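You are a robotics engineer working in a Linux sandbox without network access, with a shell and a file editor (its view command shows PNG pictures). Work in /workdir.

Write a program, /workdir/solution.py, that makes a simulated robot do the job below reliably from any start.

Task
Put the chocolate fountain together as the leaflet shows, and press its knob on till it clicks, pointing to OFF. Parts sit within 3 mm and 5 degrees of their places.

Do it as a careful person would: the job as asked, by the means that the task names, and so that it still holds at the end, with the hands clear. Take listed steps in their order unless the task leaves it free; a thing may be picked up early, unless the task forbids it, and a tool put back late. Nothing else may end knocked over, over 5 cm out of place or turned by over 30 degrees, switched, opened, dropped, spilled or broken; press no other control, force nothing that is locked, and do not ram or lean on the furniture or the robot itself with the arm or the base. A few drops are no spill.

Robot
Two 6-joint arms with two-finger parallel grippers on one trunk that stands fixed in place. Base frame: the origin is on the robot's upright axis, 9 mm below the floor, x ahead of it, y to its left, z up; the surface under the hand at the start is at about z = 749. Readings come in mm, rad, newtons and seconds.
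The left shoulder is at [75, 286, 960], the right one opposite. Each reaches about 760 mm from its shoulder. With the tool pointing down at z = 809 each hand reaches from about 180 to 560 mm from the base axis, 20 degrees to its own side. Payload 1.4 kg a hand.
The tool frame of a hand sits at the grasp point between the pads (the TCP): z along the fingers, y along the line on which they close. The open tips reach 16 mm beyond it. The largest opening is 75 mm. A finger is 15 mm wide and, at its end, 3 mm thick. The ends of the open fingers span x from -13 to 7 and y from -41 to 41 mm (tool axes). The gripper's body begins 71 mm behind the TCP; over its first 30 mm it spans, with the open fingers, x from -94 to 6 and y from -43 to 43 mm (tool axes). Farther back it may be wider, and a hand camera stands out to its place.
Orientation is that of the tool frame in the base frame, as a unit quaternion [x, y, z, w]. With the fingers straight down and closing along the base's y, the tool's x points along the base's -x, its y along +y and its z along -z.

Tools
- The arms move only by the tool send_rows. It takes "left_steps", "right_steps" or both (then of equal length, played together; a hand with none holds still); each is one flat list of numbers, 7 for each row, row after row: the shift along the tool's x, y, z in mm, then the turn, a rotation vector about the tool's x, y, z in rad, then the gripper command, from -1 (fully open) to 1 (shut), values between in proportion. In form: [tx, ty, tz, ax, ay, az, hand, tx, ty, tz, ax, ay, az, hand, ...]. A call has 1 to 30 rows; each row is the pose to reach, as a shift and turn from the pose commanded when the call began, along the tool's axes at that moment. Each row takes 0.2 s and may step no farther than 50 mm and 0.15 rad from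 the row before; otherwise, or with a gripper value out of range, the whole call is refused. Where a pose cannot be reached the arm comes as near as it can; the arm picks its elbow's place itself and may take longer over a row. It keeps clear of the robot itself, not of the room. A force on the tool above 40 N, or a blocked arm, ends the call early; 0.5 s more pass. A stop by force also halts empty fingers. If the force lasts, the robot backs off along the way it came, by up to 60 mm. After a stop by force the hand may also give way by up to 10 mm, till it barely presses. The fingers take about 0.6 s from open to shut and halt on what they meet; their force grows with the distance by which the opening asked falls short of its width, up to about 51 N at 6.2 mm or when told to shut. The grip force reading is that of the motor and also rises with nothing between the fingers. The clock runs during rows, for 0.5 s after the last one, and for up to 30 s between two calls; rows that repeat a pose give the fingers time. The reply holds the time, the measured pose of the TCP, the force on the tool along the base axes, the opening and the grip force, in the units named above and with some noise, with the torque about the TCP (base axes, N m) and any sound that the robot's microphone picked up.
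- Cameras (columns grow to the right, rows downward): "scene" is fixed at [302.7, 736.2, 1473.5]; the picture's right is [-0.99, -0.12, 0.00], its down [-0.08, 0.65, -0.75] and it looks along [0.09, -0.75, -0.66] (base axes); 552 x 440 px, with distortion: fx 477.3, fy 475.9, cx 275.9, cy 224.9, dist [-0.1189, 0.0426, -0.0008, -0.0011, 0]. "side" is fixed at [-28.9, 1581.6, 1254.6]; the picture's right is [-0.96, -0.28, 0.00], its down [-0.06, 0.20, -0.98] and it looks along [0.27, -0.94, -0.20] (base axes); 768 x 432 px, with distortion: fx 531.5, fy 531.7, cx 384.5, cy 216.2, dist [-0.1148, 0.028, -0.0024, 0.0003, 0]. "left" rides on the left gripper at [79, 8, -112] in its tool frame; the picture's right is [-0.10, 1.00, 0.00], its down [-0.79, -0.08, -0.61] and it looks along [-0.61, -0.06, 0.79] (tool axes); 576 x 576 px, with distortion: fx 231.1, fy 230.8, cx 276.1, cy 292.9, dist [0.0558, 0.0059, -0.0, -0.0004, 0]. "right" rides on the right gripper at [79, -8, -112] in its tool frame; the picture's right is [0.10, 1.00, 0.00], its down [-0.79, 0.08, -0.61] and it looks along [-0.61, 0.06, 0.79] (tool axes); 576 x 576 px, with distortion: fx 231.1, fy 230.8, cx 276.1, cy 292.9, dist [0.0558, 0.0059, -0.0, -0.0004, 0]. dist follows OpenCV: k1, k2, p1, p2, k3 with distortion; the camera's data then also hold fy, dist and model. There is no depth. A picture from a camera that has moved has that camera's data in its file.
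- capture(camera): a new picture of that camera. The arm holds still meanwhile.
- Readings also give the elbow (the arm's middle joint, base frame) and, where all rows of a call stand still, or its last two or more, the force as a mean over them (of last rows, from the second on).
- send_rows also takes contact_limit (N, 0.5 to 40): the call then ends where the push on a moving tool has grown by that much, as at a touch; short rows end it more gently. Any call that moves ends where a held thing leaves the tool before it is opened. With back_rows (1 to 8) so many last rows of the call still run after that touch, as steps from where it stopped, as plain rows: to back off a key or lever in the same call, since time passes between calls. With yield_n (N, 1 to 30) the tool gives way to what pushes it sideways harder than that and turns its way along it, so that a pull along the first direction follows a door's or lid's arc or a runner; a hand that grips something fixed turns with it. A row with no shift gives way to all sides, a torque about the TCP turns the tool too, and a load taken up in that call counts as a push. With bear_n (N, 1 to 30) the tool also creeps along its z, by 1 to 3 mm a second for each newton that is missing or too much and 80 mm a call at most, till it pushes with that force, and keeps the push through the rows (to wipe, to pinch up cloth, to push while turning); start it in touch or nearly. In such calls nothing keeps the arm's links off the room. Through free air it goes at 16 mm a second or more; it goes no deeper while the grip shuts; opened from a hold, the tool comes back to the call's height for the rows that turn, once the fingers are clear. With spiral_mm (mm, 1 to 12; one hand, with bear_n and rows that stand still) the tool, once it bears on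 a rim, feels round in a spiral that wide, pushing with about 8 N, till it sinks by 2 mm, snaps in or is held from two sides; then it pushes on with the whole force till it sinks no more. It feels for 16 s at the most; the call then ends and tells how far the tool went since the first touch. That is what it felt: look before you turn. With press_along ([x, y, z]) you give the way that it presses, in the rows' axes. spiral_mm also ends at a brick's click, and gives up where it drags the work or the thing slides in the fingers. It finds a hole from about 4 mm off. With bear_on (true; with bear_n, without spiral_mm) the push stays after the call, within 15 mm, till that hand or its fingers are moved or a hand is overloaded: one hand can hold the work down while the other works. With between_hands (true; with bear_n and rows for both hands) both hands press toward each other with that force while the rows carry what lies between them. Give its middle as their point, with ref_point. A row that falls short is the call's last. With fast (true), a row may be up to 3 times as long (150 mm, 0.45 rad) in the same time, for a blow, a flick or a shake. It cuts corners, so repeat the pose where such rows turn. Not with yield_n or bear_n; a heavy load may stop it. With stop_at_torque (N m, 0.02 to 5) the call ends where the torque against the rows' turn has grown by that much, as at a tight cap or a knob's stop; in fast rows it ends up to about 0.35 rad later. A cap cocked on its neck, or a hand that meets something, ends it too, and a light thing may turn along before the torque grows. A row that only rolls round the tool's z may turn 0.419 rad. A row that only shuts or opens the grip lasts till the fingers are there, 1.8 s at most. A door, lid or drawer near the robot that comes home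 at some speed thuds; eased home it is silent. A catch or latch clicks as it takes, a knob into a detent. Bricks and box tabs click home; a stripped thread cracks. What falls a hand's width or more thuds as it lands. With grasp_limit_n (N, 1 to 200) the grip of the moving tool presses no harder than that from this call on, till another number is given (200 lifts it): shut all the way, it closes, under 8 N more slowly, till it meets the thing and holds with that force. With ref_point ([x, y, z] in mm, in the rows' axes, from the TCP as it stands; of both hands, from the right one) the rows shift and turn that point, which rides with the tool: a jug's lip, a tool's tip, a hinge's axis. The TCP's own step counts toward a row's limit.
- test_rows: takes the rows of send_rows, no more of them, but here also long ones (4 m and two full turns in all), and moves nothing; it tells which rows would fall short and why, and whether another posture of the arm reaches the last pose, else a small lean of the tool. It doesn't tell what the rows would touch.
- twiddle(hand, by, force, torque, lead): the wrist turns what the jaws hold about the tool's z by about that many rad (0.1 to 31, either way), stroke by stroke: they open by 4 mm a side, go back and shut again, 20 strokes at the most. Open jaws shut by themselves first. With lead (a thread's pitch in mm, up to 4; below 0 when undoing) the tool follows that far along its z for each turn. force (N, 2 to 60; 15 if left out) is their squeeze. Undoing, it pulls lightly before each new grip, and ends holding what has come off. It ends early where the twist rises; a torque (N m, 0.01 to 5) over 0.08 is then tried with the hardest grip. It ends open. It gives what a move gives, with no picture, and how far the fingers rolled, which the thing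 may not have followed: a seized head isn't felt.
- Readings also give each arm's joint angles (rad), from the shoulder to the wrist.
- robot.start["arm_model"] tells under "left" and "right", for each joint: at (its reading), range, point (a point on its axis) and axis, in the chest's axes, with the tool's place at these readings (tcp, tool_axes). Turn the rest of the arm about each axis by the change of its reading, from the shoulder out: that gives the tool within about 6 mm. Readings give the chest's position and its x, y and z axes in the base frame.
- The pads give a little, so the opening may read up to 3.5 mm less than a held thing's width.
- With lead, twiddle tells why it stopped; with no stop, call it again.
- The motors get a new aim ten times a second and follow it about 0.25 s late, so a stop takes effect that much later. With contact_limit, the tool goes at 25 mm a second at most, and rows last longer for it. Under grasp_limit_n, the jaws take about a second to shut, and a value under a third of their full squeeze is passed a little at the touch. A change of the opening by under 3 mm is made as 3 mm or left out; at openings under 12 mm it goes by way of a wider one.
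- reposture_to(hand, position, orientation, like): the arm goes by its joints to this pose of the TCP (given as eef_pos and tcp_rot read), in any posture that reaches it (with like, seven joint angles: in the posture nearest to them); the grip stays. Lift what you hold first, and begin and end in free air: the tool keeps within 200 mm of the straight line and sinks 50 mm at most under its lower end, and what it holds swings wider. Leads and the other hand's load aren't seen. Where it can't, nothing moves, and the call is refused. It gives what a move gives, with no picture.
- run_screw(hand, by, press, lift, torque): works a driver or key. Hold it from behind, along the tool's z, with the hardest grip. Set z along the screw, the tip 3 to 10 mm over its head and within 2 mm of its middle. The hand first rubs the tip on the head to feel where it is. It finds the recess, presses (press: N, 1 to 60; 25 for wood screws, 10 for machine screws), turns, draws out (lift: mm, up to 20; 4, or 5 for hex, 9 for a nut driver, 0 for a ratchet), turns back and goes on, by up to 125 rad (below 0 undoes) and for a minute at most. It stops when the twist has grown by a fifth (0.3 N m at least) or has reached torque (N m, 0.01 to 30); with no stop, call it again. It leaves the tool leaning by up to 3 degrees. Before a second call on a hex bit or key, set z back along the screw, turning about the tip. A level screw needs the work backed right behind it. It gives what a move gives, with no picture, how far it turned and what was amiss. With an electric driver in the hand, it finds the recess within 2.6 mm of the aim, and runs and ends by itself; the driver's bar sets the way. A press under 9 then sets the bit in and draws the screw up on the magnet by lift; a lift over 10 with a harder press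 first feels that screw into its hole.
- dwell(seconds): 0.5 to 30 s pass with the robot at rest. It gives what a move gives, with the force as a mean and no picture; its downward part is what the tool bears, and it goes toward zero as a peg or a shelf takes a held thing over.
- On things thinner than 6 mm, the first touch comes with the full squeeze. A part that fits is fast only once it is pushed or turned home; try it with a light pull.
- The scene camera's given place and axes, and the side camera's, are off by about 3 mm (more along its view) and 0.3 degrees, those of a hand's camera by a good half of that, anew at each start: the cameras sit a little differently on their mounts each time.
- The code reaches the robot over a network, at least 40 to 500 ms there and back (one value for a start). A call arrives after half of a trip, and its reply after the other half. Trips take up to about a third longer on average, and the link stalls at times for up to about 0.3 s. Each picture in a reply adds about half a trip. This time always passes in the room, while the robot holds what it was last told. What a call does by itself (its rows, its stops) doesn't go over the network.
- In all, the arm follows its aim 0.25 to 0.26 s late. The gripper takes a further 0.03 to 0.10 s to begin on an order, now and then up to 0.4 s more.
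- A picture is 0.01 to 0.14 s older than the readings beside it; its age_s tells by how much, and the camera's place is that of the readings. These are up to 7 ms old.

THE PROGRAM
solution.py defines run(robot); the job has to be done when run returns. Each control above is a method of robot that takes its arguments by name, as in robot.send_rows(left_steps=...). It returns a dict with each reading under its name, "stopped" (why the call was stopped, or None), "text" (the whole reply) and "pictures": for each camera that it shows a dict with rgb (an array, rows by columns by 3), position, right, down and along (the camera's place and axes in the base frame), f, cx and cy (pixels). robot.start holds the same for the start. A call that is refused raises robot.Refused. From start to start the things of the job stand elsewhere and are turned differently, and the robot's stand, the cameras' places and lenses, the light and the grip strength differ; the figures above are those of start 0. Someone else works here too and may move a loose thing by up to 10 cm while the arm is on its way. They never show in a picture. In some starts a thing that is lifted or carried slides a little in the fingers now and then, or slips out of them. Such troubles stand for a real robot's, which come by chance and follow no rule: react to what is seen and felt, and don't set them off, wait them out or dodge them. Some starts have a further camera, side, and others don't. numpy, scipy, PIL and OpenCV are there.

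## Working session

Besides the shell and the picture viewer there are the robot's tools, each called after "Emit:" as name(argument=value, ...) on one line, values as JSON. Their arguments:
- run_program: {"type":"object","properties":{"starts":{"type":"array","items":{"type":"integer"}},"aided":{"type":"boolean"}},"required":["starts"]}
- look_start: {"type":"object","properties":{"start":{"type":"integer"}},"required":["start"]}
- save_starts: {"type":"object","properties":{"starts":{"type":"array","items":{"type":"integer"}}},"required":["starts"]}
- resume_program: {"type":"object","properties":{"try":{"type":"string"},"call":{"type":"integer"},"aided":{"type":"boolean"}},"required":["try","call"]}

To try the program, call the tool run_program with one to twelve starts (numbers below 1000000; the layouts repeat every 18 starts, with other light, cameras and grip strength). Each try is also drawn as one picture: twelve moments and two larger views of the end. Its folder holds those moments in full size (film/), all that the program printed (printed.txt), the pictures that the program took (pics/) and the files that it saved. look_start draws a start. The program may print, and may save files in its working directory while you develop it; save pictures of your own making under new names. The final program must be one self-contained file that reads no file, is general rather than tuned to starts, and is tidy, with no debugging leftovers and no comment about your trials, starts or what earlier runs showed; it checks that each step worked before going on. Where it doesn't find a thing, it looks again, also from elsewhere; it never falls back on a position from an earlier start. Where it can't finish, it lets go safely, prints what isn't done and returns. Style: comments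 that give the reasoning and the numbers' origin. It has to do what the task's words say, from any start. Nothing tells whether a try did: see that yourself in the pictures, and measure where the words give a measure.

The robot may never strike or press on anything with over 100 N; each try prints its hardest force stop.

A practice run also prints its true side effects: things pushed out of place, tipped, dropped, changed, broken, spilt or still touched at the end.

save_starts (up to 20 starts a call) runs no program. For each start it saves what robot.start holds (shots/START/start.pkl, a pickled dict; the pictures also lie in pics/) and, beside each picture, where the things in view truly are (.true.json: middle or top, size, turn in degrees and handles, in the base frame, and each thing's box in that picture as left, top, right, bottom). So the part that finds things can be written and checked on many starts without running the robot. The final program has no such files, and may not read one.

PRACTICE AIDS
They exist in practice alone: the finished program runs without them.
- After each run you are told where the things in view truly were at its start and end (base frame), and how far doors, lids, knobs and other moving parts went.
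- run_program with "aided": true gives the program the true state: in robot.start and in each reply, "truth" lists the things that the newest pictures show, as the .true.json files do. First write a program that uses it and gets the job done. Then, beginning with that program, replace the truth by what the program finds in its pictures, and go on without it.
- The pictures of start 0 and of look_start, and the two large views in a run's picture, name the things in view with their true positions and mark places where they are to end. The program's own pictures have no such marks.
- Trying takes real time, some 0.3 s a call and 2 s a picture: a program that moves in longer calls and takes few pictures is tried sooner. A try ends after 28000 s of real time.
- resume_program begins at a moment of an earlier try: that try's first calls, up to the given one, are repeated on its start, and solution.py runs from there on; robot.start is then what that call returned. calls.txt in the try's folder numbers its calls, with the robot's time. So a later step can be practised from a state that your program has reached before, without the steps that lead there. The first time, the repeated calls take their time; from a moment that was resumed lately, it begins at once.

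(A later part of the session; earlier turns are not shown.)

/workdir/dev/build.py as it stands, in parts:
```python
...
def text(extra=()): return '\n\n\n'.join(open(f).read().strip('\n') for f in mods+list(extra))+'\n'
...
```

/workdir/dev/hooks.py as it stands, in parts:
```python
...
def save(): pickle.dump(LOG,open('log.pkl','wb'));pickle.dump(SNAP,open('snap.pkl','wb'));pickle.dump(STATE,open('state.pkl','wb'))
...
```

View /workdir/runs/045_start1010/film.png

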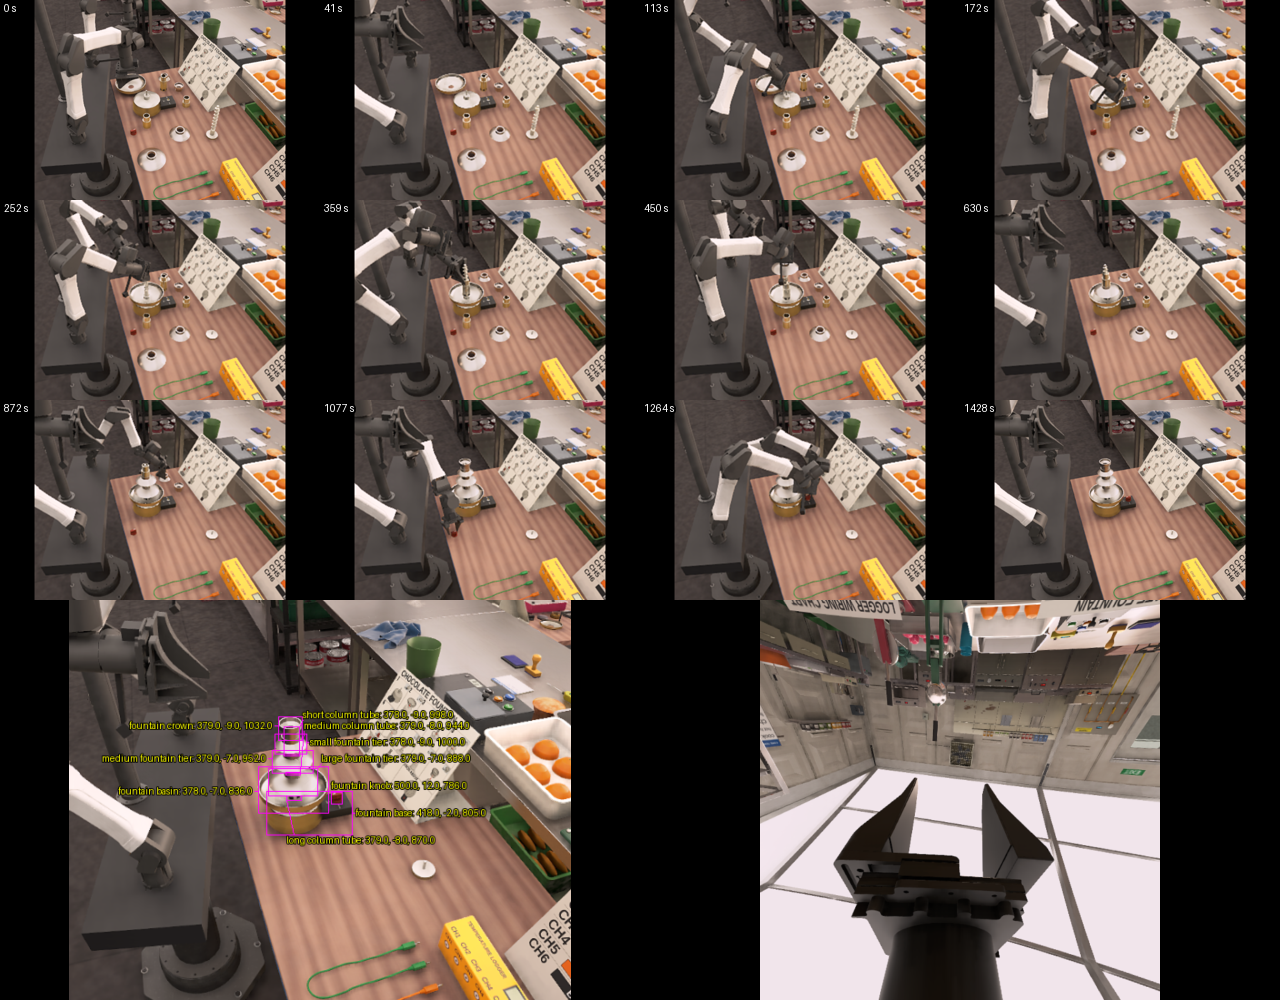

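```bash
cd /workdir && python3 - <<'E'
from PIL import Image, ImageDraw
rows={1010:'000_scene 255_right 263_scene 265_right',1016:'000_scene 283_right 292_scene 294_right',1014:'000_scene 274_left 280_scene 282_left',1015:'000_scene 310_left 317_scene 319_left'}
W=Image.new('RGB',(2*440+2*350,4*350))
for r,(s,x) in enumerate(rows.items()):
    x0=0
    for f in x.split():
        im=Image.open(f'runs/045_start{s}/pics/{f}.png').convert('RGB'); im.thumbnail((440,350)); ImageDraw.Draw(im).text((3,3),f'{s} {f}',fill=(255,255,0))
        W.paste(im,(x0,r*350)); x0+=440 if 'scene' in f else 350
W.save('tmp/s045.png')
E
```

```text
(no output)
```

View /workdir/tmp/s045.png

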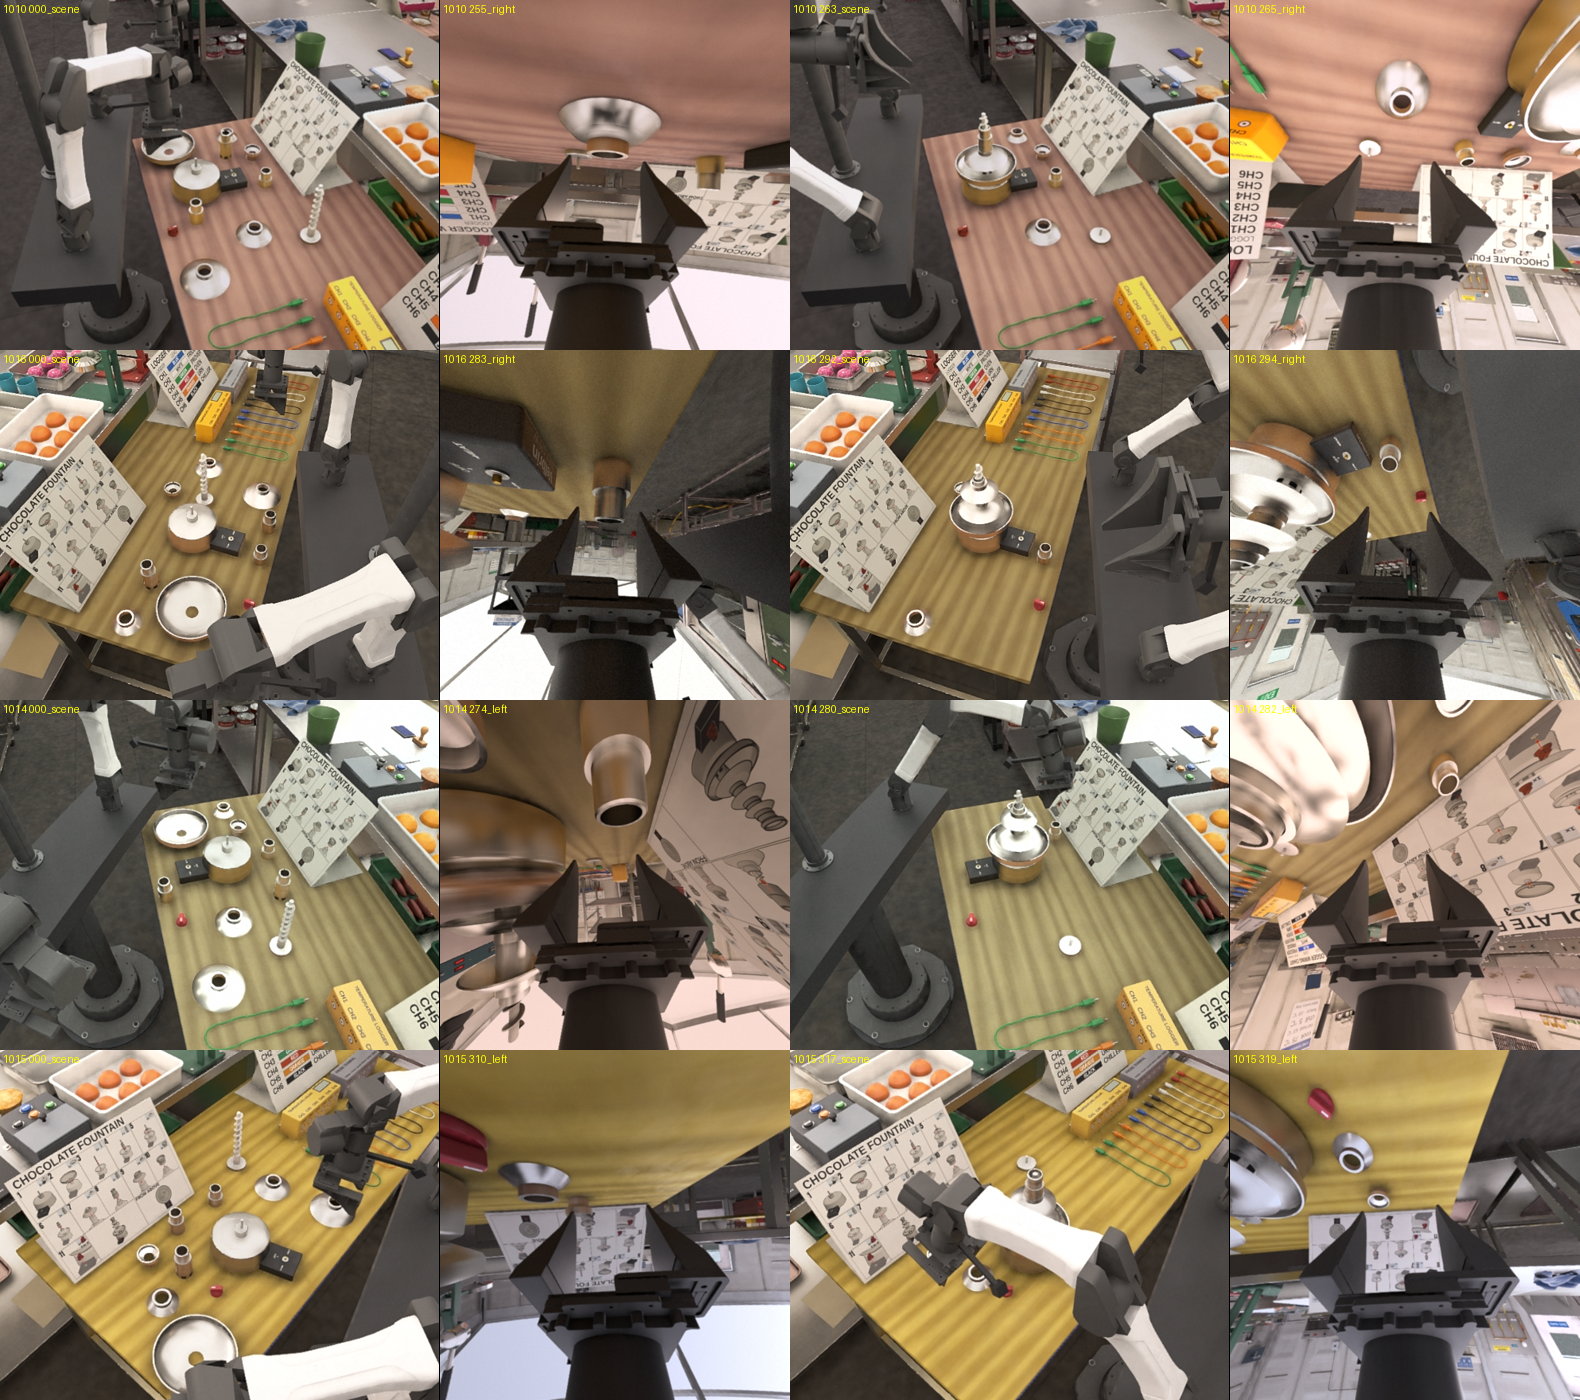

